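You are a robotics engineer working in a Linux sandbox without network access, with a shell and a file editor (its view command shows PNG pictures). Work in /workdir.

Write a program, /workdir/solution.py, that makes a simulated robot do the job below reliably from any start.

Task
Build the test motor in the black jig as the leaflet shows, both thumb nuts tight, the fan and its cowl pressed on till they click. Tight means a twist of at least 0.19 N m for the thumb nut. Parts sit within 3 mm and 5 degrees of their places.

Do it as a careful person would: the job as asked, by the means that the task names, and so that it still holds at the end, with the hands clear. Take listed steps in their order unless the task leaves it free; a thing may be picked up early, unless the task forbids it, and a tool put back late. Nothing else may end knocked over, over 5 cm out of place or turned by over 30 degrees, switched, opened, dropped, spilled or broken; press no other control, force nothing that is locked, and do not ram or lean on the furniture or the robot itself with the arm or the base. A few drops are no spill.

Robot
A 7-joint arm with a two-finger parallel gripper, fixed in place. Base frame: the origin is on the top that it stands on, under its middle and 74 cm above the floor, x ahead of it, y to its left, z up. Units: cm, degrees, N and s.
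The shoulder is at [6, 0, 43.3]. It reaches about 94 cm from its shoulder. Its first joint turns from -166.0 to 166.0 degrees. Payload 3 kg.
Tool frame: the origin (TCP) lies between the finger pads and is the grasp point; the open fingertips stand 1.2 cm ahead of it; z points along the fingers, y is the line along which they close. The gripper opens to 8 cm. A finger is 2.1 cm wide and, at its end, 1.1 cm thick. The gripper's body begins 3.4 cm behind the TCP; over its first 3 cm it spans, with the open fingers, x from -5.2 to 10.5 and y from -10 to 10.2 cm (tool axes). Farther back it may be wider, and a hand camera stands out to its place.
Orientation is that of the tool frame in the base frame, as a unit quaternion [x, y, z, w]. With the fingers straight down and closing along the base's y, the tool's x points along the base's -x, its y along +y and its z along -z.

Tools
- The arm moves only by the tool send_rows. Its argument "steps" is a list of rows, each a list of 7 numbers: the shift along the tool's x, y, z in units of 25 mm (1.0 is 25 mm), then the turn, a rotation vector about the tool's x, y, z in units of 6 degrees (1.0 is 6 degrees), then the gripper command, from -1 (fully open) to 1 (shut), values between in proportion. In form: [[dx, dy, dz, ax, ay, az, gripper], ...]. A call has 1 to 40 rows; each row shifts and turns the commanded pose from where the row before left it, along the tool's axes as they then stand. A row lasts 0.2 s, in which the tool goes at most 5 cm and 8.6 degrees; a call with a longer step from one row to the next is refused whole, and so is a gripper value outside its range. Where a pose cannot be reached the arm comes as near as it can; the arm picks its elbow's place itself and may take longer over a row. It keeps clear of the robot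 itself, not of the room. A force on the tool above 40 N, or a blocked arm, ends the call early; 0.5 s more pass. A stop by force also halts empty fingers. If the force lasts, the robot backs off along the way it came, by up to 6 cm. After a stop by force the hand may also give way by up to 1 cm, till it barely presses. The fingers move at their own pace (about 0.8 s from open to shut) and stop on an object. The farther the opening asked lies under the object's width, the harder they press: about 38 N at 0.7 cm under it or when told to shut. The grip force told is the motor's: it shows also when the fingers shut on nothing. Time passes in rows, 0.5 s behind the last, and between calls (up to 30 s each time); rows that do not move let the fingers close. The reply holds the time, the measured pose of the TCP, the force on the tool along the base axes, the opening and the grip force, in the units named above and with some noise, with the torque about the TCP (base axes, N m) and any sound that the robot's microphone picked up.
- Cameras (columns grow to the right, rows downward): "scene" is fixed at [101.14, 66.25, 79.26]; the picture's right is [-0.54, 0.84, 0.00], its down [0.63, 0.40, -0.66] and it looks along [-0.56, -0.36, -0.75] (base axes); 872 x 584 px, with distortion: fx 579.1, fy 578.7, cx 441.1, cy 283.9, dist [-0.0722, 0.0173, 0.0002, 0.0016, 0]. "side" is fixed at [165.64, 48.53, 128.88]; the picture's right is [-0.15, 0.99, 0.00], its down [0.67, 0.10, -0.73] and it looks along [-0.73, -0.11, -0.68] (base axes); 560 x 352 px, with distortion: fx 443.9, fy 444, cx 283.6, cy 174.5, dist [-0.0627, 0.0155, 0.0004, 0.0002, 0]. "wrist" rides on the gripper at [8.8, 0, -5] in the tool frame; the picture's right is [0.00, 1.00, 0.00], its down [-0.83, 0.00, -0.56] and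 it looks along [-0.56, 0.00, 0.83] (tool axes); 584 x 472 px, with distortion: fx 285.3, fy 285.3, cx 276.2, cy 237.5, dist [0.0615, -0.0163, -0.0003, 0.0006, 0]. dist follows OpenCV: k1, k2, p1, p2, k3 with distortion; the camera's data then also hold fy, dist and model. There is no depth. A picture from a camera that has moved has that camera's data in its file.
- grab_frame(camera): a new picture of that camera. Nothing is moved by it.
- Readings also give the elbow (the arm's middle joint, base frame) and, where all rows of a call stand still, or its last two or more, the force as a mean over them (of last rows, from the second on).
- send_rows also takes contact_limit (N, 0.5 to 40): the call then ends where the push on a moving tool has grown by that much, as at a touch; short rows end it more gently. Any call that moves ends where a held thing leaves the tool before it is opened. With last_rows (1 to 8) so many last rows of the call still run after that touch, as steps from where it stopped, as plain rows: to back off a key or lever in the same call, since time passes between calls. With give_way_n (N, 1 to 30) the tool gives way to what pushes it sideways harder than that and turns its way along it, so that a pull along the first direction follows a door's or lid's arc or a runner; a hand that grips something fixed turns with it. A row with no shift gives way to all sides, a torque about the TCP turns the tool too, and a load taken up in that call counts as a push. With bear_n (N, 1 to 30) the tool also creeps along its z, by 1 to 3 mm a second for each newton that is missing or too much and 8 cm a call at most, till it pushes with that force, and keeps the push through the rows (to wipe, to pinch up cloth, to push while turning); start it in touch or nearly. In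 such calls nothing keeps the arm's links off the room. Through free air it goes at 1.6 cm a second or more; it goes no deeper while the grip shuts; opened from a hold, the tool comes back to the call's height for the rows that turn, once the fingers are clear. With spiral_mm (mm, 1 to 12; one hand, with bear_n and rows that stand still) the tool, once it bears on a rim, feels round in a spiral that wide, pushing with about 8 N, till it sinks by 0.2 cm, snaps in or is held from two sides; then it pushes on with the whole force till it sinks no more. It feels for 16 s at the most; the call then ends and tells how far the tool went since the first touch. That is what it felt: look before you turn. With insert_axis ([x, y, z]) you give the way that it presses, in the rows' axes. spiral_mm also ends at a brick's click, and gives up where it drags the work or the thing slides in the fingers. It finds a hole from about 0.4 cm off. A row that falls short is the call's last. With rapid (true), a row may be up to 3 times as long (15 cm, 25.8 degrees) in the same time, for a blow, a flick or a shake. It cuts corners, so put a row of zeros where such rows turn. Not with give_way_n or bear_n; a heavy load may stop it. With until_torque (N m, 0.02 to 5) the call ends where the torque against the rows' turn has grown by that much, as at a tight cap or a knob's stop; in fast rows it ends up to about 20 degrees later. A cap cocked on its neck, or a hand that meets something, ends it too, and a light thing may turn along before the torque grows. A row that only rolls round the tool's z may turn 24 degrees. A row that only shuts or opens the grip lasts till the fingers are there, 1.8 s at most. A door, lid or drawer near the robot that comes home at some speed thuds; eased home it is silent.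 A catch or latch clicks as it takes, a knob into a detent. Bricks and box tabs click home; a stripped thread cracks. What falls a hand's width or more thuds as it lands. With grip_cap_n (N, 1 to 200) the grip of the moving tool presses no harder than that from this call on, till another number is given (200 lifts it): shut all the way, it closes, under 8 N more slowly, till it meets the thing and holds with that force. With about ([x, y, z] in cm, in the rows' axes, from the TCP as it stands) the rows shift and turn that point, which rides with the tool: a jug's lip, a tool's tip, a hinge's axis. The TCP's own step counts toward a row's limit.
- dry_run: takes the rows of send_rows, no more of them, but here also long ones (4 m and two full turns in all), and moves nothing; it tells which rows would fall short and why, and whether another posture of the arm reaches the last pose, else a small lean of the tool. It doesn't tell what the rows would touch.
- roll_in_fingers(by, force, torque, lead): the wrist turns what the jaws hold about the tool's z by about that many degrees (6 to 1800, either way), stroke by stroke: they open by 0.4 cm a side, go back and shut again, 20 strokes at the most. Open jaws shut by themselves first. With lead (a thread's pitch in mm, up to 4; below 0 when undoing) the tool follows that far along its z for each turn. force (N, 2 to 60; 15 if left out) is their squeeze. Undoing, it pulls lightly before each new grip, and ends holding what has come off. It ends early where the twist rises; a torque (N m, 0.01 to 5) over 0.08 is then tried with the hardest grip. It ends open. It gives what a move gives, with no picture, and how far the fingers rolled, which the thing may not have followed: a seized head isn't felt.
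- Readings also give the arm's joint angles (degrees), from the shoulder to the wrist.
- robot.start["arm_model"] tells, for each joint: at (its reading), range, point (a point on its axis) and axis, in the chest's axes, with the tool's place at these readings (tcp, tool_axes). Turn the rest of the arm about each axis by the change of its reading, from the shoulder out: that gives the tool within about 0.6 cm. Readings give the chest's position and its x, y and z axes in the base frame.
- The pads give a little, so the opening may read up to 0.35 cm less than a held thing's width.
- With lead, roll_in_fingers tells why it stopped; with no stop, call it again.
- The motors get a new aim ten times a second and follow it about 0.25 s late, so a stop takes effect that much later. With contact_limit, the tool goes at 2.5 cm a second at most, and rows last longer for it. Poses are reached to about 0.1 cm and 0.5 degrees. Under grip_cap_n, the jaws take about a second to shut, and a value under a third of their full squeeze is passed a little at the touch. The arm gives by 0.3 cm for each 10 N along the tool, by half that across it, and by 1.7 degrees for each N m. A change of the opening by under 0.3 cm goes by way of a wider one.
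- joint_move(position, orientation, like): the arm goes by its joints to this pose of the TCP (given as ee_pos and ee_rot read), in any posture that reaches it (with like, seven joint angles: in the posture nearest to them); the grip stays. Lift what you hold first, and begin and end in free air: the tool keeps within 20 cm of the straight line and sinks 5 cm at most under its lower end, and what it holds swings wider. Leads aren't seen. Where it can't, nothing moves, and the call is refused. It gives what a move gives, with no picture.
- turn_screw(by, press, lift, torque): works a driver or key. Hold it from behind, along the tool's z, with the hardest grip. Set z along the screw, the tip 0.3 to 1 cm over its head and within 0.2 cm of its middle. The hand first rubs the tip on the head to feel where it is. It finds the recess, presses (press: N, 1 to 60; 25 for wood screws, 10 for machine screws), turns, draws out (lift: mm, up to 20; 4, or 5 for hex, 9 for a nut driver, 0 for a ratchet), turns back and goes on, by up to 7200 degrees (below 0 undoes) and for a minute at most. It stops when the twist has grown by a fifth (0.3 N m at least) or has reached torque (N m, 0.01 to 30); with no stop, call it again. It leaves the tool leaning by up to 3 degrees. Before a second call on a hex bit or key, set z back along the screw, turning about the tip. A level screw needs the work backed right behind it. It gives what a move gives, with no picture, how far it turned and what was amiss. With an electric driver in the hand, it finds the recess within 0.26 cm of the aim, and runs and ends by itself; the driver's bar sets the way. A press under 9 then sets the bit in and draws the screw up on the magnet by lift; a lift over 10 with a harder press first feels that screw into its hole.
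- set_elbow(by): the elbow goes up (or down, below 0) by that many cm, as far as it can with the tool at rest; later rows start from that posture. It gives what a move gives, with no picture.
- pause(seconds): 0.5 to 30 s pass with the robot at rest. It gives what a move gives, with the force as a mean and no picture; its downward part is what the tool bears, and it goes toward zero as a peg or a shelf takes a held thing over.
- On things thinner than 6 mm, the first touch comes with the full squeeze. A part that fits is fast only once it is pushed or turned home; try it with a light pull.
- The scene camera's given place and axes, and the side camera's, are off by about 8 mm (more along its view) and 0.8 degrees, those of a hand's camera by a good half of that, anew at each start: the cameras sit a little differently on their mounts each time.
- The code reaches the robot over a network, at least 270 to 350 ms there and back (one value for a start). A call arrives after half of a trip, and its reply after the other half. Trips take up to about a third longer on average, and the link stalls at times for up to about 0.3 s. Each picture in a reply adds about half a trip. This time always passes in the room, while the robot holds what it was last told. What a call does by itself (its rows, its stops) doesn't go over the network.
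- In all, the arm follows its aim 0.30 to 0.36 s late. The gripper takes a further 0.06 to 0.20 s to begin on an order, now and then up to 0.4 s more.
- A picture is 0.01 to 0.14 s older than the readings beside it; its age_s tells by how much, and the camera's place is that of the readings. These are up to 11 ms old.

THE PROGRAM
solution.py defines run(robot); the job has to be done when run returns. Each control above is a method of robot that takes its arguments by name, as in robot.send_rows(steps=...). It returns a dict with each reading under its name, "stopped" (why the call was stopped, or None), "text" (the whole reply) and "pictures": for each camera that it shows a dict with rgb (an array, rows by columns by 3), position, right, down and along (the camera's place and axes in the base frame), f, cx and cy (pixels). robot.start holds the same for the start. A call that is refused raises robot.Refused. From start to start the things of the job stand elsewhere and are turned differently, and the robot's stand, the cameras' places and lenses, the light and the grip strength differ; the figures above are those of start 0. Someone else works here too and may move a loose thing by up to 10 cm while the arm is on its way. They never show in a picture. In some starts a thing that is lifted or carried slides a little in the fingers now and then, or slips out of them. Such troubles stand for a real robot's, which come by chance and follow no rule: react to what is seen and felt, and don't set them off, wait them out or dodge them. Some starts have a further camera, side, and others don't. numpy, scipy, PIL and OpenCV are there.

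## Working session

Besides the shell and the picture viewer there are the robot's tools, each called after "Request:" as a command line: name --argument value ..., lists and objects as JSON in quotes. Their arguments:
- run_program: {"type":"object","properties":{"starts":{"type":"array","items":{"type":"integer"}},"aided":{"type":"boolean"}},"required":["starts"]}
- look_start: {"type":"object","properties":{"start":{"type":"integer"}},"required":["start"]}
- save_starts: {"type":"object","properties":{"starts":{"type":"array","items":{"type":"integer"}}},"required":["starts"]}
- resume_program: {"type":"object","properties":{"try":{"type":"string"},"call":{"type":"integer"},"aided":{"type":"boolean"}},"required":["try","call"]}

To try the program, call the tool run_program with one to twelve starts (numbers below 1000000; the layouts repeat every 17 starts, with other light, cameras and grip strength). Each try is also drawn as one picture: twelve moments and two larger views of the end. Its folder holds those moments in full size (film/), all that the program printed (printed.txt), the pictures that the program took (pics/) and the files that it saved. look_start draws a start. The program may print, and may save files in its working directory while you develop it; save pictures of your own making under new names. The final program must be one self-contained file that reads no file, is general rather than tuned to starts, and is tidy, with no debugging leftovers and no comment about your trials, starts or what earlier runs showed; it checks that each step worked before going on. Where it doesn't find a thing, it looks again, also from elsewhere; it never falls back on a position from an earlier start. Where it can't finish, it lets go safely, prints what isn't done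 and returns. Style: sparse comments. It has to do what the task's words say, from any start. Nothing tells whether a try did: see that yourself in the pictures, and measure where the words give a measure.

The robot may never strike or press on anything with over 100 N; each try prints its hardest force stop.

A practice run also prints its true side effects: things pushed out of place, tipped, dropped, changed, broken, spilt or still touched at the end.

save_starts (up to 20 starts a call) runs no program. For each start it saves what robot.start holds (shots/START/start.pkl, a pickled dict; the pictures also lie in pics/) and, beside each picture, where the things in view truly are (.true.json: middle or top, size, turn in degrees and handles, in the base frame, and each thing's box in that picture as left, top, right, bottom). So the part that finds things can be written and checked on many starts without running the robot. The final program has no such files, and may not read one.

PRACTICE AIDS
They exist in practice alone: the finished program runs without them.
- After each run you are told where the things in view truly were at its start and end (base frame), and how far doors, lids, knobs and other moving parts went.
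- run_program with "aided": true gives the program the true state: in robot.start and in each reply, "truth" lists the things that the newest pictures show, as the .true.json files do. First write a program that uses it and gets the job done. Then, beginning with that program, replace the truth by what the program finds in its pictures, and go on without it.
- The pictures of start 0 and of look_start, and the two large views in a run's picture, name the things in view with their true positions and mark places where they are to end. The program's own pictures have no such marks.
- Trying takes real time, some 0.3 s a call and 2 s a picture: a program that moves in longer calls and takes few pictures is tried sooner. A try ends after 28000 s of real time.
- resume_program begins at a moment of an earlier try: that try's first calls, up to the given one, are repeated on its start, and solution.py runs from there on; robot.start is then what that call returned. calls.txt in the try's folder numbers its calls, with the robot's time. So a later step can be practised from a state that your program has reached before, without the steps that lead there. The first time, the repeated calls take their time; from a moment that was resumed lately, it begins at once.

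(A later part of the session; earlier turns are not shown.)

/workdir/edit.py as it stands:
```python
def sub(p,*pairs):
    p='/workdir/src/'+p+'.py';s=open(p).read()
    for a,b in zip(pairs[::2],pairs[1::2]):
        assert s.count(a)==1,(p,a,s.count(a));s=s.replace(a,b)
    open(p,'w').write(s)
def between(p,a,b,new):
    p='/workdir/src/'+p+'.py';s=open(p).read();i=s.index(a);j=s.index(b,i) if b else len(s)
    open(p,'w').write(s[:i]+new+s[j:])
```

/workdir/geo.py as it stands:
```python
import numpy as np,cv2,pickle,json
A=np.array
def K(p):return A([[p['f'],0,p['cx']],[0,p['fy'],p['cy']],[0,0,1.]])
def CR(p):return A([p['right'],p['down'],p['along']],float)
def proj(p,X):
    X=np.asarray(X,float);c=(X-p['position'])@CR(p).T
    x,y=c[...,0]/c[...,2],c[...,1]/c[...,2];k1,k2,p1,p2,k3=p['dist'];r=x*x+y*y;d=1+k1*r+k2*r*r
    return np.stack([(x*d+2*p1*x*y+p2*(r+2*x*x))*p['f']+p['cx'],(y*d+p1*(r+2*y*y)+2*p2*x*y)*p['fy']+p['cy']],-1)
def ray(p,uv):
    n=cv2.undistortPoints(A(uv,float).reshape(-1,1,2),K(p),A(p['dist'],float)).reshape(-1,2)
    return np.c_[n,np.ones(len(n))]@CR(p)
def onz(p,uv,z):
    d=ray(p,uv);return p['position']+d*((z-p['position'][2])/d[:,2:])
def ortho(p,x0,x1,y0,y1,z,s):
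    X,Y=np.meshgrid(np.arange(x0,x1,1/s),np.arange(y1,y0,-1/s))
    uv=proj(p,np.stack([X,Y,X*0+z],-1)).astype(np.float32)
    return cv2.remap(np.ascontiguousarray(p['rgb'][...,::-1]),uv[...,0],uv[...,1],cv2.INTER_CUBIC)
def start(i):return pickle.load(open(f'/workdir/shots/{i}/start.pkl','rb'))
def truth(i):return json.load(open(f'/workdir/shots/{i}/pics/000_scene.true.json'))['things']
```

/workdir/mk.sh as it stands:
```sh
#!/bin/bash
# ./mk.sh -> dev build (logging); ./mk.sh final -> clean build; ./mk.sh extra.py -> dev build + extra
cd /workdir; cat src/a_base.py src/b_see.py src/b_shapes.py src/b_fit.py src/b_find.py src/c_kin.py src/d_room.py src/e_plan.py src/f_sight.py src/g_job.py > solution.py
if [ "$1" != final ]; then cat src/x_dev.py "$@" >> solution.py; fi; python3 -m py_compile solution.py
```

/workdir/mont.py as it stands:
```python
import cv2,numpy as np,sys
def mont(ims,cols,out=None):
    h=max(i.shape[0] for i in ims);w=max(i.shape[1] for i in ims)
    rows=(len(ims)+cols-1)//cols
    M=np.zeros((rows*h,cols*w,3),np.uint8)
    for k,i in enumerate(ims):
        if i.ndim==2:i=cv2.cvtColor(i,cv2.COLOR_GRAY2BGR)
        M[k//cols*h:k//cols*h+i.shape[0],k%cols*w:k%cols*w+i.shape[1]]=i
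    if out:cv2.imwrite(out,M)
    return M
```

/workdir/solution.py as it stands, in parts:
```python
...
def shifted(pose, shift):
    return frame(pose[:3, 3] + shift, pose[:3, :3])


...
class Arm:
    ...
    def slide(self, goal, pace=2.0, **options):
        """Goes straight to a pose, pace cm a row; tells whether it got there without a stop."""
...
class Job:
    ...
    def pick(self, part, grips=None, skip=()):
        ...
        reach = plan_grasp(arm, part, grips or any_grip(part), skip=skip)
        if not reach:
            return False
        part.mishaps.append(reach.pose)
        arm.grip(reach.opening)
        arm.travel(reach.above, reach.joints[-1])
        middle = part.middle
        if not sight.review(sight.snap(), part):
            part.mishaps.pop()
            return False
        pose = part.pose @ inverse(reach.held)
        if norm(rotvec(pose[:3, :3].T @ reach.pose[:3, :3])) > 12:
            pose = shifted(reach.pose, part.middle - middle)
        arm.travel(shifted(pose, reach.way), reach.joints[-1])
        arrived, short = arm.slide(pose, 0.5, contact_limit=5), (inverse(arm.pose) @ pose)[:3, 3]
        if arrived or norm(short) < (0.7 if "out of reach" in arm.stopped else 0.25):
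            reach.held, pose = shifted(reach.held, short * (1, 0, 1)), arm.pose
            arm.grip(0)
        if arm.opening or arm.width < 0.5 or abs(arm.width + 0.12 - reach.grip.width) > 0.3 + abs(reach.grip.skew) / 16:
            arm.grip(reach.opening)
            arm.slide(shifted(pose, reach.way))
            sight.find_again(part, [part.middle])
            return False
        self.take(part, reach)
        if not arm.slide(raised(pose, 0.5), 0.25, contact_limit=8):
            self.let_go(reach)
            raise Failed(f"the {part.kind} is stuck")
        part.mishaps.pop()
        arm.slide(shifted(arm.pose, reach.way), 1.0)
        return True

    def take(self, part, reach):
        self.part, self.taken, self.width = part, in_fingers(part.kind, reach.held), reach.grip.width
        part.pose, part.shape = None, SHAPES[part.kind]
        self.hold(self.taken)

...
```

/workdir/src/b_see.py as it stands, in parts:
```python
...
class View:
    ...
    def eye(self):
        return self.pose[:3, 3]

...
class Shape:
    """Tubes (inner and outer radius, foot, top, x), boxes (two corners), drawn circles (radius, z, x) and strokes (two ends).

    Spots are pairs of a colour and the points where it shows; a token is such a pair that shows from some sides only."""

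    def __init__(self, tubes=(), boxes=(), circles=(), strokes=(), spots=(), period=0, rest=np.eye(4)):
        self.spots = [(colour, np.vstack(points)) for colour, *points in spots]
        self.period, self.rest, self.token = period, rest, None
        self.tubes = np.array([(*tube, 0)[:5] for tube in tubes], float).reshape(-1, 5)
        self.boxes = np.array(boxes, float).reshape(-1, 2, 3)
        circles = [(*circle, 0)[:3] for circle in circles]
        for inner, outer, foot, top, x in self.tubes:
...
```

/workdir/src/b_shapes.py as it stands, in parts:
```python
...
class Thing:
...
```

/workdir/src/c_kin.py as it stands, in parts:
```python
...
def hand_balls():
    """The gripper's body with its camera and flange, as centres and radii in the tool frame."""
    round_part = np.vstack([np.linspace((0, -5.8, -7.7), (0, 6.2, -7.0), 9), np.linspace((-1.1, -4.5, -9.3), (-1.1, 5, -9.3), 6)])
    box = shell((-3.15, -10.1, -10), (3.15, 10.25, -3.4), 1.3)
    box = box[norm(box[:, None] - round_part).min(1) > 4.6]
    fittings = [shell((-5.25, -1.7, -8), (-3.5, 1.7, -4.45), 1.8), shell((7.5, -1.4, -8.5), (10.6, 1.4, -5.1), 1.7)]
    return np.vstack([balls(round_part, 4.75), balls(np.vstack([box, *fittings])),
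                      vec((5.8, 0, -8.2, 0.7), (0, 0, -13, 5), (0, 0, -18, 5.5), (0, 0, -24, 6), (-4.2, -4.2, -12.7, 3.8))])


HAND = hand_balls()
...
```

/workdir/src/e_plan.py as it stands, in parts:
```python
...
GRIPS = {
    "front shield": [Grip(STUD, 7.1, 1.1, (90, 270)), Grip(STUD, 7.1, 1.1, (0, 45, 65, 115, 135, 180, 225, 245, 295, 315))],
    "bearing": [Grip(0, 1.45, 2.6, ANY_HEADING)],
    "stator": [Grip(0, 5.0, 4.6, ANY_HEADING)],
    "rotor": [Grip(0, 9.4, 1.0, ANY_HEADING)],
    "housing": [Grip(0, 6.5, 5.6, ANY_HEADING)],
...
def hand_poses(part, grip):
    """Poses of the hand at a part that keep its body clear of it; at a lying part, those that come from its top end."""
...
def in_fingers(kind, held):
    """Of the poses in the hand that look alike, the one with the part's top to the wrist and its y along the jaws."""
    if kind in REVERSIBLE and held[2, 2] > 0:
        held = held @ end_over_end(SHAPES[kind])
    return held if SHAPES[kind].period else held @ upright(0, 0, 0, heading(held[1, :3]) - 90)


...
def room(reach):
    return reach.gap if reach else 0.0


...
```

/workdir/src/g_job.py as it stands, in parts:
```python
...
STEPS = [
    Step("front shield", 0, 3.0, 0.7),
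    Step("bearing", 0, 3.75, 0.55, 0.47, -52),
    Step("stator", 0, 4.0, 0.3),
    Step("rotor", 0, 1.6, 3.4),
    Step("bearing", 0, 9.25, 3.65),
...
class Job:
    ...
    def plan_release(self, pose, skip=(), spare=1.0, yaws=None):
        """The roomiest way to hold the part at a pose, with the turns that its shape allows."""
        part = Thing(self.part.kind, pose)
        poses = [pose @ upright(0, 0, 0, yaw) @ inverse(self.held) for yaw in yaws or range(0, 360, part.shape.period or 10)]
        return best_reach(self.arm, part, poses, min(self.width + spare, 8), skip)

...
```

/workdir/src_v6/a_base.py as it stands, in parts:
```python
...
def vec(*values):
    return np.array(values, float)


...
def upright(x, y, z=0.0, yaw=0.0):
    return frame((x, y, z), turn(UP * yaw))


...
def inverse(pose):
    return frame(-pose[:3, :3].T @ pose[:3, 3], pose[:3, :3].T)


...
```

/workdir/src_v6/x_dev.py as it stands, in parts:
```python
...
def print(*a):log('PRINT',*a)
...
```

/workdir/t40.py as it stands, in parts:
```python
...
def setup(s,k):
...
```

View /workdir/v/a.png

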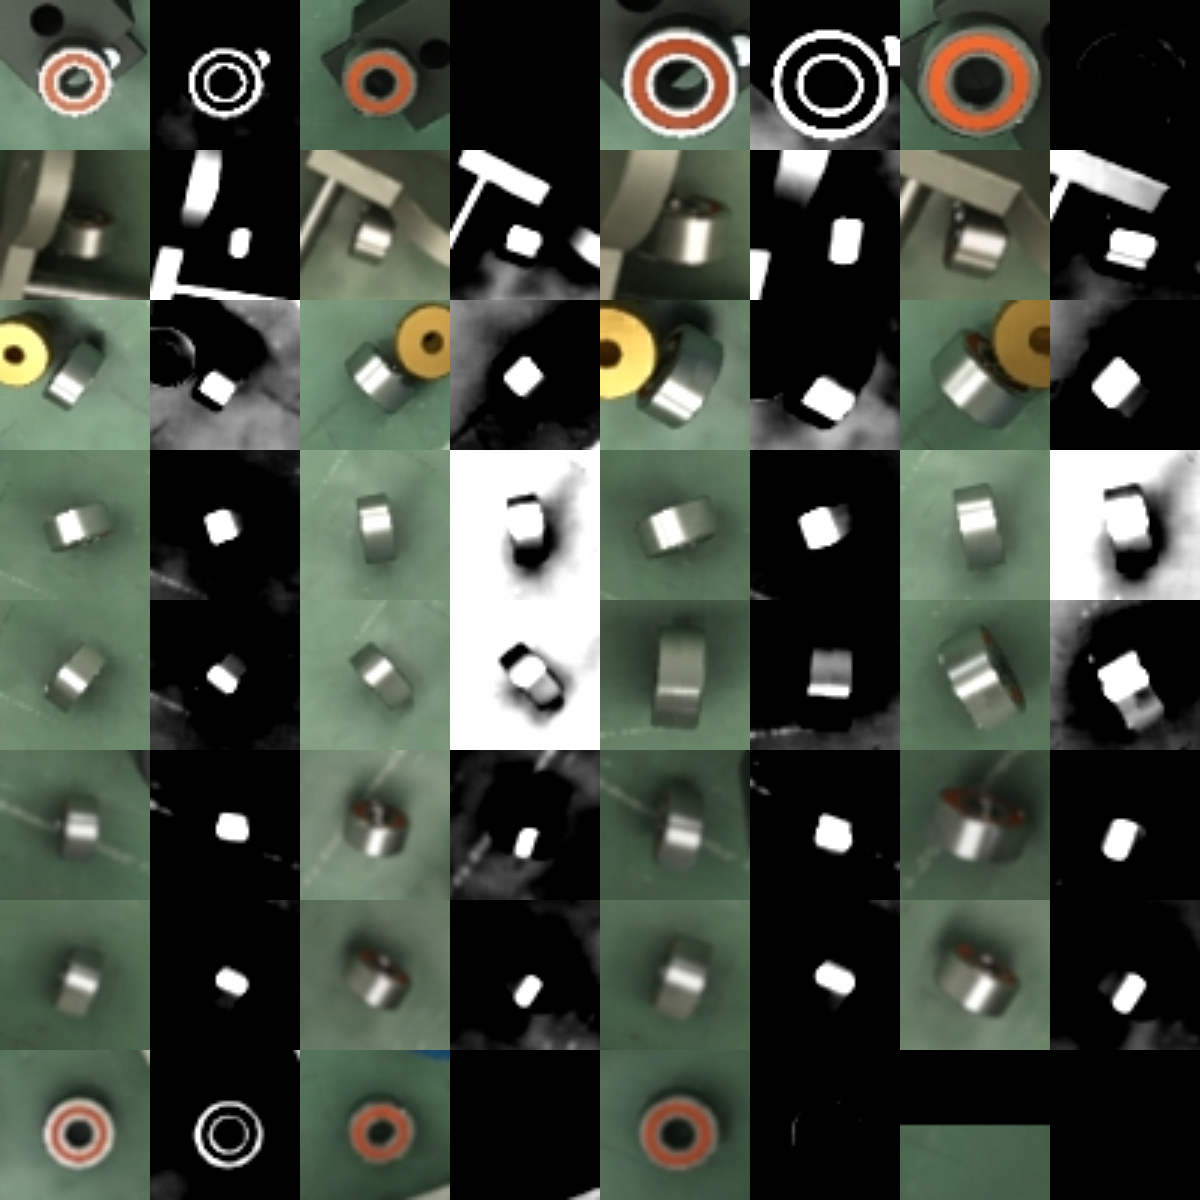

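```bash
cd /workdir; export OMP_NUM_THREADS=1 OPENBLAS_NUM_THREADS=1; cat > ed_tmp.py <<'EOF'
from edit import *
sub('b_see','a token is such a pair that shows from some sides only.','a token is such a pair of which a small share is enough.')
sub('c_kin','''    round_part = np.vstack([np.linspace((0, -5.8, -7.7), (0, 6.2, -7.0), 9), np.linspace((-1.1, -4.5, -9.3), (-1.1, 5, -9.3), 6)])
''','''    round_part = np.r_[np.linspace((0, -5.8, -7.7), (0, 6.2, -7.0), 9), np.linspace((-1.1, -4.5, -9.3), (-1.1, 5, -9.3), 6)]
''')
EOF
python3 ed_tmp.py; (timeout 500 python3 t26.py 0 1 2 3 4 5 6 7 > /tmp/b0.txt 2>&1 & timeout 500 python3 t26.py 8 9 10 11 12 13 14 15 16 > /tmp/b1.txt 2>&1; wait); cat /tmp/b0.txt /tmp/b1.txt | cut -c1-420
```

```text
0 13 pick rear shield (-15, 0, 0,|pick rear shield (-52, 0, 0,|RAKE bearing -52 12.1 inside|pick bearing (-15, 0, 0, 1.5|/|pick bearing (0, 0, 0, 1.5) |pick bearing (-42, 0, 0, 1.5|/ 62s
1 10 /|pick stator (-15, 0, 0, 1.5)|pick housing (-15, 0, 0, 1.5|pick nut (-30, 0, 0, 1.5) 2.|pick fan (-58, 0, 0, 1.5) 1.|/ 26s
2 10 /|pick rear shield (-15, 0, 0,|pick nut (15, 0, 0, 1.5) 1.9|pick nut (-15, 0, 0, 1.5) 1.|pick fan (15, 0, 0, 1.5) 0.8|/ 29s
3 6 /|pick nut (-30, 0, 0, 1.5) 3.|pick nut (15, 0, 0, 1.5) 0.8|/ 21s
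4 6 /|pick rotor (-15, 0, 0, 1.5) |pick fan (-42, 0, 0, 1.5) 1.|/ 19s
5 17 pick nut (0, 0, 0, 1.5) 2.5|pick nut (-42, 0, 0, 1.5) 0.|pick rear shield (0, 0, 0, 1|pick rear shield (-52, 0, 0,|RAKE fan -52 11.5 inside [-6|/|pick rear shield (0, 0, 0, 1|pick fan (-30, 0, 0, 1.5) 1.|pick cowl (-15, 0, 0, 1.5) 1|/ 155s
6 8 /|pick stator (-15, 0, 0, 1.5)|pick bearing (15, 0, 0, 1.5)|pick cowl (-15, 0, 0, 1.5) 2|/ 45s
7 8 pick bearing (15, 0, 0, 1.5)|pick nut (-15, 0, 0, 1.5) 2.|/|pick nut (-58, 0, 0, 1.5) 0.|/ 27s
8 13 pick rear shield (0, 0, 0, 1|pick rear shield (0, 0, 0, 1|pick rear shield (-52, 0, 0,|RAKE nut -52 12.1 inside [-0|/|pick nut (-42, 0, 0, 1.5) 0.|pick nut (-15, 0, 0, 1.5) 3.|/ 40s
9 8 /|pick housing (-30, 0, 0, 1.5|pick rear shield (0, 0, 0, 1|pick nut (-15, 0, 0, 1.5) 1.|/ 16s
10 6 /|pick bearing (15, 0, 0, 1.5)|pick fan (-15, 0, 0, 1.5) 3.|/ 34s
11 13 pick cowl (-15, 0, 0, 1.5) 1|pick rear shield (-15, 0, 0,|pick rear shield (-52, 0, 0,|RAKE fan -52 12.4 inside [11|/|pick stator (-15, 0, 0, 1.5)|pick fan (15, 0, 0, 1.5) 1.3|/ 74s
12 11 pick rear shield (0, 0, 0, 1|pick rear shield (-52, 0, 0,|RAKE fan -52 12.8 inside [22|/|pick bearing (-15, 0, 0, 1.5|pick fan (15, 0, 0, 1.5) 1.0|/ 52s
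13 6 /|pick stator (-15, 0, 0, 1.5)|pick rear shield (-15, 0, 0,|/ 15s
14 11 pick rear shield (-52, 0, 0,|RAKE fan -52 13.0 inside [13|/|pick stator (-15, 0, 0, 1.5)|pick bearing (15, 0, 0, 1.5)|pick fan (-30, 0, 0, 1.5) 1.|/ 37s
15 4 /|pick nut (0, 0, 0, 1.5) 0.8|/ 14s
16 4 /|pick rear shield (-42, 0, 0,|/ 12s
```

```bash
cd /workdir; export OMP_NUM_THREADS=1 OPENBLAS_NUM_THREADS=1; cat t40.py | head -50; cat > t77.py <<'EOF'
import t40
from t40 import *
import dev
full=HAND.copy();old=np.delete(full,range(9,15),0)
for s in range(int(sys.argv[1]),17,2):
    out=[]
    for H in (old,full):
        dev.HAND=H
        j=setup(s,0);row=[]
        for step,p in zip(STEPS,j.parts):
            g=GRIPS[step.kind][0]._replace(lean=step.lean);m=Thing(p.kind,np.eye(4))
            j.part,j.held,j.width=p,in_fingers(p.kind,inverse(hand_poses(m,g)[0])),g.width;p.pose=None
            for q in j.parts:
                if q.loose:q.pose=None
            skip,spare,yaws=(j.motor[:1],.7,(90,270)) if step.lean else ((),1.2,None)
            seat=j.base@upright(step.x,0,step.z)
            row.append(room(j.plan_release(seat,skip,spare,yaws)));p.pose=seat;p.loose=False;j.motor.append(p)
        out.append(row)
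    print(s,vec(*out[1]).round(1),(vec(*out[1])-out[0]).min().round(2),flush=True)
EOF
(python3 t77.py 0 > /tmp/b0.txt 2>&1 & python3 t77.py 1 > /tmp/b1.txt 2>&1; wait); cat /tmp/b0.txt /tmp/b1.txt
```

```text
# Monte-Carlo of righting plans
from dev import *
import geo,sys
W=pickle.load(open('worlds.pkl','rb'))
SEATS=[(s.x,s.z) for s in STEPS]
class R:pass
def setup(s,k):
    B,L=W[s]
    r=R();r.start={**geo.start(s),**pickle.load(open('armstart.pkl','rb'))}
    j=Job(r);a=j.arm;j.sight.place_bench(B);j.sight.unseen.pose=None;j.sight.leaflet.pose=L;a.things.append(Thing('wall',B));j.base=B
    a.things[11].pose=B@upright(13,15.5)
    for i,(p,t) in enumerate(zip(j.parts,truth(s))):
        p.pose=upright(*t['centre'][:2],0,t['yaw'])
        if i<k:p.pose=B@upright(SEATS[i][0],0,SEATS[i][1]);p.loose=False;j.motor.append(p)
    return j
def land(j,part,look,rng):
    start=part.pose[:3,3].copy();part.pose=None;B=j.base
    if start[0]<24 and -14<start[1]<28:start=carry(B,vec((-14,-4,0)))[0]
    obs=j.arm.obstacles()
    while True:
        c=start+(B[:3,3]-start)*rng.uniform(0,1)**1.3+level(rng.uniform(0,360))*rng.uniform(0,6);d=level(rng.uniform(0,360));yaw=rng.uniform(0,360)
        for step in np.arange(0,12,.1):
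            P=upright(*(c+d*step)[:2],0,yaw)@look.rest
            if gaps(obs,carry(P,look.lines[:,:3])).min()>0.02 and gaps(obs,carry(P,look.middle[None]))[0]>.5:
                if inside_bench(B,carry(P,look.middle[None]))[0]>2:part.pose=P;part.shape=look;return step>0
                break
def settle(j,part,P):
    t=tilt_of(P)
    if t<=TIPPING[part.kind]+.1:look=LOOKS[part.kind][0]
    else:look=min(LOOKS[part.kind][1:],key=lambda l:norm(l.rest[2,:3]-P[2,:3]) if part.kind=='front shield' else abs(tilt_of(l.rest)-t))
    c=carry(P,look.middle[None])[0]
    yaw=heading(P[:3,0]) if look is LOOKS[part.kind][0] else heading(P[:3,2])-heading(look.rest[:3,2])
    part.pose=upright(*c[:2],0,yaw)@look.rest;part.shape=look
def play(j,part):
    out=[];a=j.arm
    for n in range(5):
        if part.standing and room(plan_grasp(a,part,GRIPS[part.kind][:1]))>.5:return True,out
        reach=plan_grasp(a,part,any_grip(part))
        if room(reach)<=.25:
            others=sorted((o for o in j.parts if o.loose and o is not part and o.pose is not None),key=lambda o:norm(o.middle-part.middle))
            for c in range(1,5):
                with without(others[:c]):f=room(plan_grasp(a,part,any_grip(part)))>.25
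                if f:break
            if not f:return False,out+['nograsp']
            for o in others[:c]:o.pose=None
            out.append(f'clear{c}');continue
        a.pose=reach.above;j.take(part,reach)
        try:r=j.plan_set_down(GRIPS[part.kind][0])
        except Failed:return False,out+[f'noplace lean {180-tilt_of(reach.pose):.0f}']
        P=r.pose@j.held;sg=lambda H:(180-tilt_of(H))*np.sign(-H[2,0])
0 [3.  1.1 1.1 0.8 0.5 0.3 0.7 1.6 1.6 1.1 1.2] 0.0
2 [3.  1.1 1.1 0.8 0.5 0.3 0.7 1.6 1.6 1.1 1.2] 0.0
4 [3.  1.1 1.1 0.8 0.5 0.3 0.7 1.6 1.6 1.1 1.2] 0.0
6 [3.  1.1 1.1 0.8 0.5 0.3 0.7 1.6 1.6 1.1 1.2] 0.0
8 [3.  1.1 1.1 0.8 0.5 0.3 0.7 1.6 1.6 1.1 1.2] 0.0
10 [3.  1.1 1.1 0.8 0.5 0.3 0.7 1.6 1.6 1.1 1.2] 0.0
12 [3.  1.1 1.1 0.8 0.5 0.3 0.7 1.6 1.6 1.1 1.2] 0.0
14 [3.  1.1 1.1 0.8 0.5 0.3 0.7 1.6 1.6 1.1 1.2] 0.0
16 [3.  1.1 1.1 0.8 0.5 0.3 0.7 1.6 1.6 1.1 1.2] 0.0
1 [3.  1.1 1.1 0.8 0.5 0.3 0.7 1.6 1.6 1.1 1.2] 0.0
3 [3.  1.1 1.1 0.8 0.5 0.3 0.7 1.6 1.6 1.1 1.2] 0.0
5 [3.  1.1 1.1 0.8 0.5 0.3 0.7 1.6 1.6 1.1 1.2] 0.0
7 [3.  1.1 1.1 0.8 0.5 0.3 0.7 1.6 1.6 1.1 1.2] 0.0
9 [3.  1.1 1.1 0.8 0.5 0.3 0.7 1.6 1.6 1.1 1.2] 0.0
11 [3.  1.1 1.1 0.8 0.5 0.3 0.7 1.6 1.6 1.1 1.2] 0.0
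13 [3.  1.1 1.1 0.8 0.5 0.3 0.7 1.6 1.6 1.1 1.2] 0.0
15 [3.  1.1 1.1 0.8 0.5 0.3 0.7 1.6 1.6 1.1 1.2] 0.0
```

```bash
cd /workdir; cat > ed_tmp.py <<'EOF'
from edit import *
sub('g_job','''        part.mishaps.pop()
        arm.slide(shifted(arm.pose, reach.way), 1.0)
''','''        arm.slide(shifted(arm.pose, reach.way), 1.0)
''','''        self.take(part, reach)
        if not arm''','''        part.mishaps.pop()
        self.take(part, reach)
        if not arm''')
EOF
python3 ed_tmp.py; ./mk.sh final; cp -r src src_v7; wc -l solution.py; awk 'length>130' solution.py | wc -l; grep -n "print\|open(" solution.py; df -h /workdir | tail -1
```

```text
1937 solution.py
0
1540:                print(f"Trying again: {trouble}.")
1936:        print(f"Not done: {', '.join(step.kind for step in STEPS[len(job.motor):])} ({trouble}).")
/dev/vda        252G   13G   69G  16% /
```

Request:
run_program --starts '[306,307,308,309,310,311,312,313,314]'

```text
start 306: the program ran to its end; ended at 770 s after 237 calls; force stops 0; side effects: none; picture: runs/038_start306/film.png
truly, at the start (base frame, cm): front end shield middle [32.0, 41.6, 4.7], turned 47.0 degrees; ball bearing middle [14.6, 2.9, 0.6], turned 13.0 degrees; wound stator middle [20.8, 33.5, 2.5], turned 15.0 degrees; motor rotor middle [44.8, 18.9, 5.7], turned 28.0 degrees; ball bearing middle [28.1, 24.1, 0.6], turned -167.0 degrees; housing ring middle [20.3, 22.2, 3.1], turned -136.0 degrees; rear end shield middle [67.2, 55.5, 0.8], turned -130.0 degrees; thumb nut middle [28.0, 52.3, 1.5], turned 26.0 degrees; thumb nut middle [51.7, 35.9, 1.5], turned 139.0 degrees; cooling fan middle [54.5, 44.1, 1.0], turned 175.0 degrees; fan cowl middle [48.1, 60.8, 1.5], turned 16.0 degrees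; leaflet middle [-0.8, 43.8, 13.3], turned 47.0 degrees
truly, at the end (base frame, cm): front end shield middle [32.0, 41.6, 4.7], turned 47.0 degrees; ball bearing middle [14.6, 2.9, 0.6], turned 13.0 degrees; wound stator middle [20.8, 33.5, 2.5], turned 15.0 degrees; motor rotor middle [44.8, 18.9, 5.7], turned 28.0 degrees; ball bearing middle [28.1, 24.1, 0.6], turned -167.0 degrees; housing ring middle [20.3, 22.2, 3.1], turned -136.0 degrees; rear end shield middle [30.1, 13.1, 2.9], turned -103.0 degrees; thumb nut middle [28.0, 52.3, 1.5], turned 26.0 degrees; thumb nut middle [51.7, 35.9, 1.5], turned 139.0 degrees; cooling fan middle [54.5, 44.1, 1.0], turned 175.0 degrees; fan cowl middle [48.1, 60.8, 1.5], turned 16.0 degrees; leaflet middle [-0.8, 43.8, 13.3], turned 47.0 degrees
Trying again: the part slipped out of the fingers.
Trying again: the part slipped out of the fingers.
Trying again: the rear shield was not found.
Trying again: the rear shield was not found.
Trying again: the rear shield was not found.
Trying again: the rear shield was not found.
Not done: front shield, bearing, stator, rotor, bearing, housing, rear shield, nut, nut, fan, cowl (the rear shield was not found).

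start 307: the program ran to its end; ended at 1315 s after 465 calls; force stops 0; side effects: none; picture: runs/038_start307/film.png
truly, at the start (base frame, cm): front end shield middle [44.8, 24.9, 4.7], turned 11.0 degrees; ball bearing middle [77.1, 9.7, 0.6], turned 117.0 degrees; wound stator middle [83.5, 28.5, 2.5], turned -19.0 degrees; motor rotor middle [33.3, 7.4, 5.7], turned -26.0 degrees; ball bearing middle [66.2, 28.1, 0.6], turned 92.0 degrees; housing ring middle [86.1, 12.8, 3.1], turned 167.0 degrees; rear end shield middle [62.3, 5.6, 0.8], turned 12.0 degrees; thumb nut middle [23.0, 6.8, 1.5], turned 12.0 degrees; thumb nut middle [34.4, 13.5, 1.5], turned 173.0 degrees; cooling fan middle [17.0, 0.6, 1.0], turned -121.0 degrees; fan cowl middle [29.5, 26.4, 1.5], turned -95.0 degrees
truly, at the end (base frame, cm): front end shield middle [50.0, 16.0, 7.7], turned 0.0 degrees; ball bearing middle [50.0, 16.0, 9.8], turned 157.0 degrees; wound stator middle [50.0, 16.0, 6.5], turned -80.0 degrees; motor rotor middle [50.0, 16.0, 7.3], turned -27.0 degrees; ball bearing middle [50.0, 16.0, 4.4], turned 92.0 degrees; housing ring middle [50.0, 16.0, 7.1], turned 92.0 degrees; rear end shield middle [50.0, 16.0, 10.7], turned 0.0 degrees; thumb nut middle [54.6, 16.0, 12.7], turned 25.0 degrees; thumb nut middle [45.4, 16.0, 12.7], turned 109.0 degrees; cooling fan middle [50.0, 16.0, 12.6], turned -47.0 degrees; fan cowl middle [50.0, 16.0, 12.7], turned -145.0 degrees
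Trying again: the part slipped out of the fingers.
Trying again: the part slipped out of the fingers.

start 308: the program ran to its end; ended at 1417 s after 493 calls; force stops 0; side effects: none; picture: runs/038_start308/film.png
truly, at the start (base frame, cm): front end shield middle [76.4, -19.5, 4.7], turned -11.0 degrees; ball bearing middle [57.4, -17.3, 0.6], turned 138.0 degrees; wound stator middle [61.6, 5.9, 2.5], turned -162.0 degrees; motor rotor middle [42.6, -13.5, 5.7], turned 51.0 degrees; ball bearing middle [34.4, 2.1, 0.6], turned -163.0 degrees; housing ring middle [84.2, -5.4, 3.1], turned -174.0 degrees; rear end shield middle [13.5, -22.8, 0.8], turned -169.0 degrees; thumb nut middle [56.0, -11.2, 1.5], turned -93.0 degrees; thumb nut middle [29.2, 1.1, 1.5], turned 122.0 degrees; cooling fan middle [23.5, 7.2, 1.0], turned 152.0 degrees; fan cowl middle [32.3, -6.8, 1.5], turned 11.0 degrees
truly, at the end (base frame, cm): front end shield middle [50.0, -4.0, 7.7], turned 0.0 degrees; ball bearing middle [50.0, -4.0, 4.4], turned -121.0 degrees; wound stator middle [50.0, -4.0, 6.5], turned 128.0 degrees; motor rotor middle [50.0, -4.0, 7.3], turned 74.0 degrees; ball bearing middle [50.0, -4.0, 9.8], turned -153.0 degrees; housing ring middle [50.0, -4.0, 7.1], turned -173.0 degrees; rear end shield middle [50.0, -4.0, 10.7], turned -180.0 degrees; thumb nut middle [45.4, -4.0, 12.7], turned 143.0 degrees; thumb nut middle [54.6, -4.0, 12.7], turned 56.0 degrees; cooling fan middle [50.0, -4.0, 12.6], turned -30.0 degrees; fan cowl middle [50.0, -4.0, 12.7], turned 22.0 degrees
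Trying again: the part slipped out of the fingers.

start 309: the program ran to its end; ended at 1676 s after 549 calls; force stops 0; side effects: none; picture: runs/038_start309/film.png
truly, at the start (base frame, cm): front end shield middle [28.5, -2.7, 4.7], turned -79.0 degrees; ball bearing middle [37.5, -10.5, 0.6], turned 139.0 degrees; wound stator middle [41.9, -4.5, 2.5], turned 180.0 degrees; motor rotor middle [59.6, -11.1, 5.7], turned 75.0 degrees; ball bearing middle [59.6, 25.4, 0.6], turned -4.0 degrees; housing ring middle [45.3, 18.2, 3.1], turned -171.0 degrees; rear end shield middle [74.7, 24.5, 0.8], turned -178.0 degrees; thumb nut middle [90.1, 2.5, 1.5], turned -109.0 degrees; thumb nut middle [50.6, -3.5, 1.5], turned 158.0 degrees; cooling fan middle [72.3, 13.7, 1.0], turned 147.0 degrees; fan cowl middle [69.7, 5.4, 1.5], turned 1.0 degrees
truly, at the end (base frame, cm): front end shield middle [50.0, 4.0, 7.7], turned -1.0 degrees; ball bearing middle [50.0, 3.9, 4.4], turned 110.0 degrees; wound stator middle [50.0, 4.0, 6.5], turned 144.0 degrees; motor rotor middle [50.0, 3.9, 7.3], turned 96.0 degrees; ball bearing middle [50.0, 4.0, 9.8], turned -84.0 degrees; housing ring middle [50.0, 3.9, 7.1], turned 171.0 degrees; rear end shield middle [50.0, 3.9, 10.7], turned 179.0 degrees; thumb nut middle [45.4, 4.0, 12.7], turned -157.0 degrees; thumb nut middle [54.6, 3.9, 12.7], turned 55.0 degrees; cooling fan middle [50.0, 3.9, 12.6], turned 146.0 degrees; fan cowl middle [50.0, 3.9, 12.7], turned -10.0 degrees

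start 310: the program ran to its end; ended at 1127 s after 388 calls; force stops 0; side effects: none; picture: runs/038_start310/film.png
truly, at the start (base frame, cm): front end shield middle [49.8, 16.0, 4.7], turned -25.0 degrees; ball bearing middle [27.2, 33.1, 0.6], turned 134.0 degrees; wound stator middle [36.5, 43.6, 2.5], turned -175.0 degrees; motor rotor middle [21.0, -15.9, 5.7], turned -41.0 degrees; ball bearing middle [44.8, 32.5, 0.6], turned 153.0 degrees; housing ring middle [47.4, 47.0, 3.1], turned 57.0 degrees; rear end shield middle [30.5, -7.3, 0.8], turned -158.0 degrees; thumb nut middle [32.9, 13.3, 1.5], turned -3.0 degrees; thumb nut middle [39.8, 20.5, 1.5], turned 173.0 degrees; cooling fan middle [17.4, 9.2, 1.0], turned 137.0 degrees; fan cowl middle [39.2, 10.1, 1.5], turned -52.0 degrees; magnifying glass middle [38.2, -18.4, 0.9], turned -150.0 degrees; leaflet middle [65.7, 4.8, 13.3], turned -138.0 degrees
truly, at the end (base frame, cm): front end shield middle [31.1, 25.4, 7.7], turned 44.0 degrees; ball bearing middle [31.0, 25.4, 9.8], turned -80.0 degrees; wound stator middle [31.1, 25.4, 6.5], turned 131.0 degrees; motor rotor middle [31.0, 25.4, 7.3], turned 84.0 degrees; ball bearing middle [31.1, 25.4, 4.4], turned -60.0 degrees; housing ring middle [31.0, 25.4, 7.1], turned 53.0 degrees; rear end shield middle [31.0, 25.4, 10.7], turned -135.0 degrees; thumb nut middle [27.8, 22.2, 12.7], turned -87.0 degrees; thumb nut middle [34.4, 28.6, 12.7], turned 54.0 degrees; cooling fan middle [31.0, 25.4, 12.6], turned -177.0 degrees; fan cowl middle [31.0, 25.4, 12.7], turned -27.0 degrees; leaflet middle [65.7, 4.8, 13.3], turned -138.0 degrees

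start 311: the program ran to its end; ended at 1426 s after 500 calls; force stops 0; side effects: none; picture: runs/038_start311/film.png
truly, at the start (base frame, cm): front end shield middle [54.2, 25.4, 4.7], turned 11.0 degrees; ball bearing middle [50.6, 60.1, 0.6], turned -15.0 degrees; wound stator middle [63.1, 39.1, 2.5], turned -169.0 degrees; motor rotor middle [51.0, 12.8, 5.7], turned -92.0 degrees; ball bearing middle [34.7, 18.9, 0.6], turned -72.0 degrees; housing ring middle [56.6, 53.6, 3.1], turned -76.0 degrees; rear end shield middle [34.7, 41.9, 0.8], turned 32.0 degrees; thumb nut middle [15.5, 15.5, 1.5], turned -78.0 degrees; thumb nut middle [20.9, 29.9, 1.5], turned -161.0 degrees; cooling fan middle [5.6, 15.1, 1.0], turned 9.0 degrees; fan cowl middle [24.2, 7.7, 1.5], turned 17.0 degrees
truly, at the end (base frame, cm): front end shield middle [38.2, 32.6, 7.7], turned 45.0 degrees; ball bearing middle [38.2, 32.6, 4.4], turned -29.0 degrees; wound stator middle [38.2, 32.6, 6.5], turned 156.0 degrees; motor rotor middle [38.2, 32.6, 7.3], turned -97.0 degrees; ball bearing middle [38.2, 32.6, 9.8], turned -76.0 degrees; housing ring middle [38.1, 32.6, 7.1], turned -70.0 degrees; rear end shield middle [38.2, 32.6, 10.7], turned 44.0 degrees; thumb nut middle [41.5, 35.8, 12.7], turned -83.0 degrees; thumb nut middle [34.9, 29.3, 12.7], turned 101.0 degrees; cooling fan middle [38.2, 32.6, 12.6], turned -96.0 degrees; fan cowl middle [38.2, 32.6, 12.7], turned 67.0 degrees

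start 312: the program ran to its end; ended at 1145 s after 414 calls; force stops 0; side effects: none; picture: runs/038_start312/film.png
truly, at the start (base frame, cm): front end shield middle [42.8, 14.7, 4.7], turned -133.0 degrees; ball bearing middle [37.7, -14.2, 0.6], turned -66.0 degrees; wound stator middle [27.5, -3.8, 2.5], turned 9.0 degrees; motor rotor middle [74.3, 8.8, 5.7], turned -15.0 degrees; ball bearing middle [49.1, -7.9, 0.6], turned 14.0 degrees; housing ring middle [31.3, 6.9, 3.1], turned -176.0 degrees; rear end shield middle [70.6, 19.4, 0.8], turned 132.0 degrees; thumb nut middle [63.5, -5.7, 1.5], turned -151.0 degrees; thumb nut middle [59.5, 3.0, 1.5], turned 23.0 degrees; cooling fan middle [72.2, -11.0, 1.0], turned -105.0 degrees; fan cowl middle [86.0, 7.9, 1.5], turned -28.0 degrees
truly, at the end (base frame, cm): front end shield middle [44.9, -1.1, 7.7], turned 180.0 degrees; ball bearing middle [44.9, -1.1, 4.4], turned -105.0 degrees; wound stator middle [44.9, -1.1, 6.5], turned -59.0 degrees; motor rotor middle [44.9, -1.1, 7.3], turned -24.0 degrees; ball bearing middle [44.9, -1.1, 9.8], turned 124.0 degrees; housing ring middle [44.9, -1.1, 7.1], turned 144.0 degrees; rear end shield middle [44.9, -1.0, 10.7], turned 0.0 degrees; thumb nut middle [49.5, -1.1, 12.7], turned 153.0 degrees; thumb nut middle [40.3, -1.1, 12.7], turned -37.0 degrees; cooling fan middle [44.9, -1.1, 12.6], turned -104.0 degrees; fan cowl middle [44.9, -1.0, 12.7], turned -178.0 degrees

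start 313: the program ran to its end; ended at 1349 s after 483 calls; force stops 0; side effects: none; picture: runs/038_start313/film.png
truly, at the start (base frame, cm): front end shield middle [78.5, 9.8, 4.7], turned 151.0 degrees; ball bearing middle [85.2, -3.5, 0.6], turned 4.0 degrees; wound stator middle [76.9, -3.8, 2.5], turned -29.0 degrees; motor rotor middle [62.1, -10.1, 5.7], turned 164.0 degrees; ball bearing middle [62.7, -19.6, 0.6], turned -174.0 degrees; housing ring middle [67.0, -26.3, 3.1], turned -94.0 degrees; rear end shield middle [32.3, -5.9, 0.8], turned 19.0 degrees; thumb nut middle [15.3, 3.9, 1.5], turned -5.0 degrees; thumb nut middle [28.0, 8.3, 1.5], turned -68.0 degrees; cooling fan middle [34.1, 5.8, 1.0], turned -84.0 degrees; fan cowl middle [27.9, -24.5, 1.5], turned 19.0 degrees; leaflet middle [62.7, -42.2, 13.3], turned -178.0 degrees; magnifying glass middle [24.0, -40.0, 0.9], turned 165.0 degrees
truly, at the end (base frame, cm): front end shield middle [50.0, -4.0, 7.7], turned -180.0 degrees; ball bearing middle [50.0, -3.9, 9.8], turned 168.0 degrees; wound stator middle [50.0, -4.0, 6.5], turned -67.0 degrees; motor rotor middle [50.0, -4.0, 7.3], turned -174.0 degrees; ball bearing middle [50.0, -4.0, 4.4], turned 84.0 degrees; housing ring middle [50.0, -4.0, 7.1], turned -112.0 degrees; rear end shield middle [50.0, -3.9, 10.7], turned 0.0 degrees; thumb nut middle [54.6, -3.9, 12.7], turned -31.0 degrees; thumb nut middle [45.4, -4.0, 12.7], turned -69.0 degrees; cooling fan middle [50.0, -4.0, 12.6], turned -104.0 degrees; fan cowl middle [50.0, -3.9, 12.7], turned 58.0 degrees; leaflet middle [62.7, -42.2, 13.3], turned -178.0 degrees; magnifying glass middle [24.0, -40.0, 0.9], turned 165.0 degrees
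Trying again: the nut is stuck.
Trying again: the part slipped out of the fingers.
Trying again: the cowl slid in the fingers.

start 314: the program ran to its end; ended at 1382 s after 476 calls; force stops 0; side effects: none; picture: runs/038_start314/film.png
truly, at the start (base frame, cm): front end shield middle [57.7, -8.6, 4.7], turned 21.0 degrees; ball bearing middle [68.3, 0.5, 0.6], turned 108.0 degrees; wound stator middle [76.4, 15.2, 2.5], turned 130.0 degrees; motor rotor middle [43.7, -2.1, 5.7], turned 44.0 degrees; ball bearing middle [34.0, 7.5, 0.6], turned -178.0 degrees; housing ring middle [81.1, -6.4, 3.1], turned -100.0 degrees; rear end shield middle [50.7, 14.6, 0.8], turned -2.0 degrees; thumb nut middle [12.4, 11.4, 1.5], turned -162.0 degrees; thumb nut middle [29.3, 6.2, 1.5], turned 130.0 degrees; cooling fan middle [38.6, 13.3, 1.0], turned -98.0 degrees; fan cowl middle [27.2, -12.9, 1.5], turned 104.0 degrees; magnifying glass middle [24.0, -30.0, 0.9], turned 165.0 degrees; leaflet middle [67.3, -30.7, 13.3], turned 179.0 degrees
truly, at the end (base frame, cm): front end shield middle [49.9, 6.0, 7.7], turned 0.0 degrees; ball bearing middle [50.0, 6.0, 4.4], turned -48.0 degrees; wound stator middle [50.0, 5.9, 6.5], turned 72.0 degrees; motor rotor middle [50.0, 5.9, 7.3], turned 58.0 degrees; ball bearing middle [50.0, 5.9, 9.8], turned -163.0 degrees; housing ring middle [50.0, 5.9, 7.1], turned -88.0 degrees; rear end shield middle [50.0, 5.9, 10.7], turned 0.0 degrees; thumb nut middle [54.5, 6.0, 12.7], turned 118.0 degrees; thumb nut middle [45.3, 6.0, 12.7], turned 106.0 degrees; cooling fan middle [50.0, 5.9, 12.6], turned -156.0 degrees; fan cowl middle [50.0, 5.9, 12.7], turned -66.0 degrees; magnifying glass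 middle [24.0, -30.0, 0.9], turned 165.0 degrees; leaflet middle [67.3, -30.7, 13.3], turned 179.0 degrees
```

View /workdir/runs/038_start306/film.png

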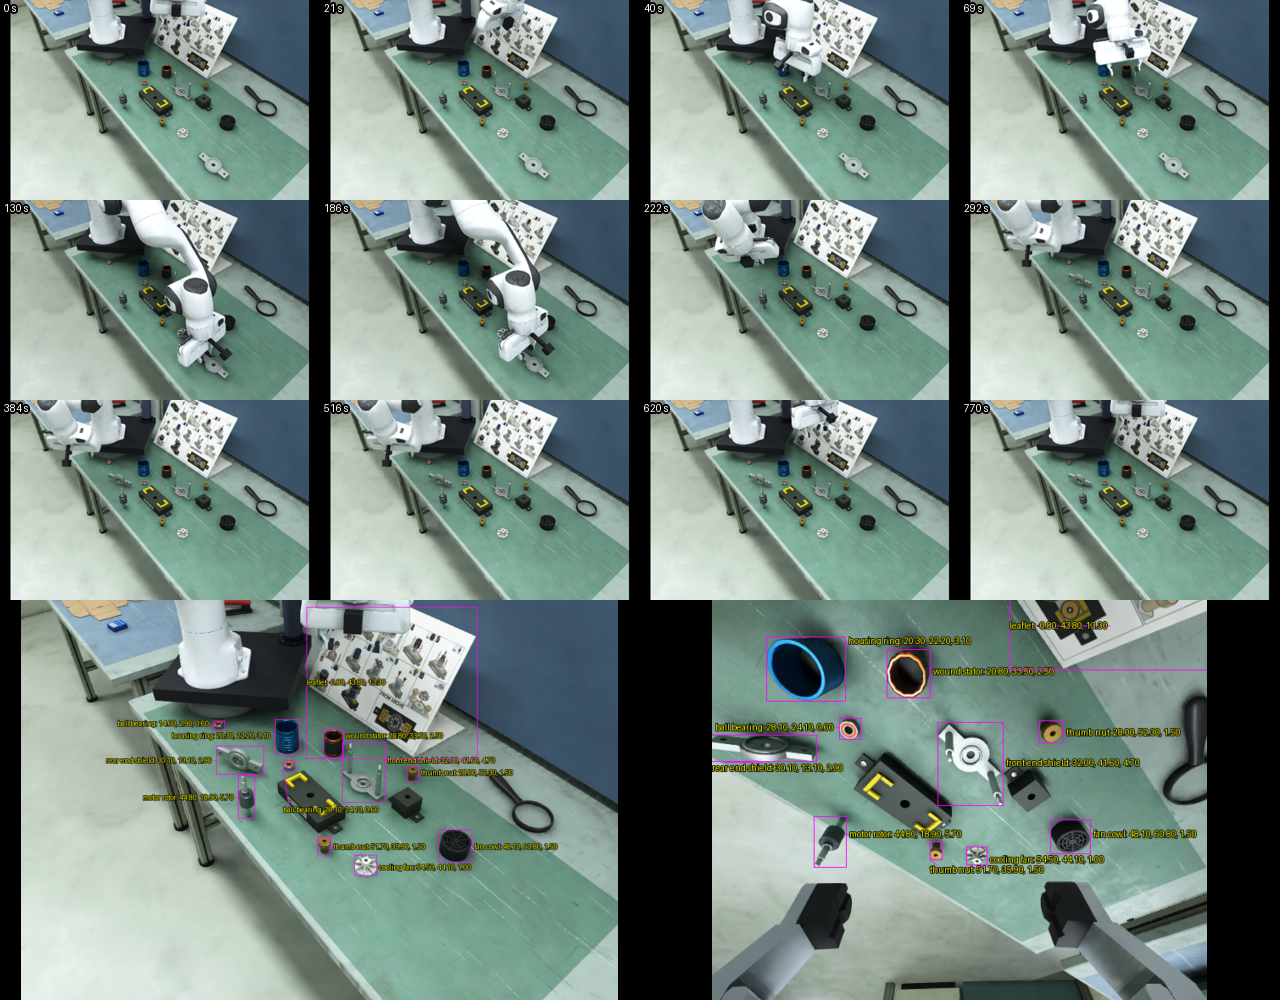

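```bash
cd /workdir/runs/038_start306; ls; ls pics | head -8; ls pics | wc -l; ls film; cut -c1-170 calls.txt | sed -n 40,125p
```

```text
calls.txt
film
film.png
pics
printed.txt
solution.py
000_scene.json
000_scene.png
000_side.json
000_side.png
000_wrist.json
000_wrist.png
001_scene.json
001_scene.png
212
00_0s.png
01_21s.png
02_40s.png
03_69s.png
04_130s.png
05_186s.png
06_222s.png
07_292s.png
08_384s.png
09_516s.png
10_620s.png
11_770s.png
40 104.5 s grab_frame
41 107.3 s joint_move
42 112.8 s joint_move
43 113.2 s grab_frame
44 116.9 s send_rows
45 122.7 s joint_move
46 123.1 s grab_frame
47 126.0 s joint_move
48 128.2 s send_rows
49 129.9 s send_rows
50 131.3 s send_rows
51 133.0 s send_rows
52 134.9 s send_rows
53 136.8 s joint_move
54 143.9 s joint_move
55 144.3 s grab_frame
56 148.0 s joint_move
57 148.4 s grab_frame
58 166.5 s joint_move
59 166.9 s grab_frame
60 170.0 s joint_move
61 175.5 s joint_move
62 175.9 s grab_frame
63 179.8 s send_rows
64 185.7 s joint_move
65 186.1 s grab_frame
66 188.6 s joint_move
67 190.9 s send_rows
68 192.5 s send_rows
69 194.2 s send_rows
70 195.8 s send_rows
71 196.2 s grab_frame
72 210.2 s joint_move
73 212.2 s joint_move
74 214.2 s joint_move
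75 216.2 s joint_move
76 218.1 s joint_move
77 220.0 s joint_move
78 221.9 s joint_move
79 223.6 s joint_move
80 224.7 s joint_move
81 226.7 s send_rows
82 229.6 s joint_move
83 229.9 s grab_frame
84 233.2 s joint_move
85 233.6 s grab_frame
86 241.2 s joint_move
87 241.8 s grab_frame
88 244.4 s joint_move
89 245.0 s grab_frame
90 248.4 s joint_move
91 248.8 s grab_frame
92 251.7 s joint_move
93 252.1 s grab_frame
94 254.1 s joint_move
95 254.5 s grab_frame
96 257.3 s joint_move
97 257.6 s grab_frame
98 263.1 s joint_move
99 263.6 s grab_frame
100 265.8 s joint_move
101 266.2 s grab_frame
102 269.4 s joint_move
103 269.8 s grab_frame
104 271.8 s joint_move
105 272.3 s grab_frame
106 292.1 s joint_move
107 292.5 s grab_frame
108 294.7 s joint_move
109 295.2 s grab_frame
110 297.5 s joint_move
111 298.1 s grab_frame
112 322.3 s joint_move
113 322.6 s grab_frame
114 325.9 s joint_move
115 326.4 s grab_frame
116 334.0 s joint_move
117 334.4 s grab_frame
118 337.1 s joint_move
119 337.6 s grab_frame
120 341.0 s joint_move
121 341.5 s grab_frame
122 344.4 s joint_move
123 344.8 s grab_frame
124 346.8 s joint_move
125 347.3 s grab_frame
```

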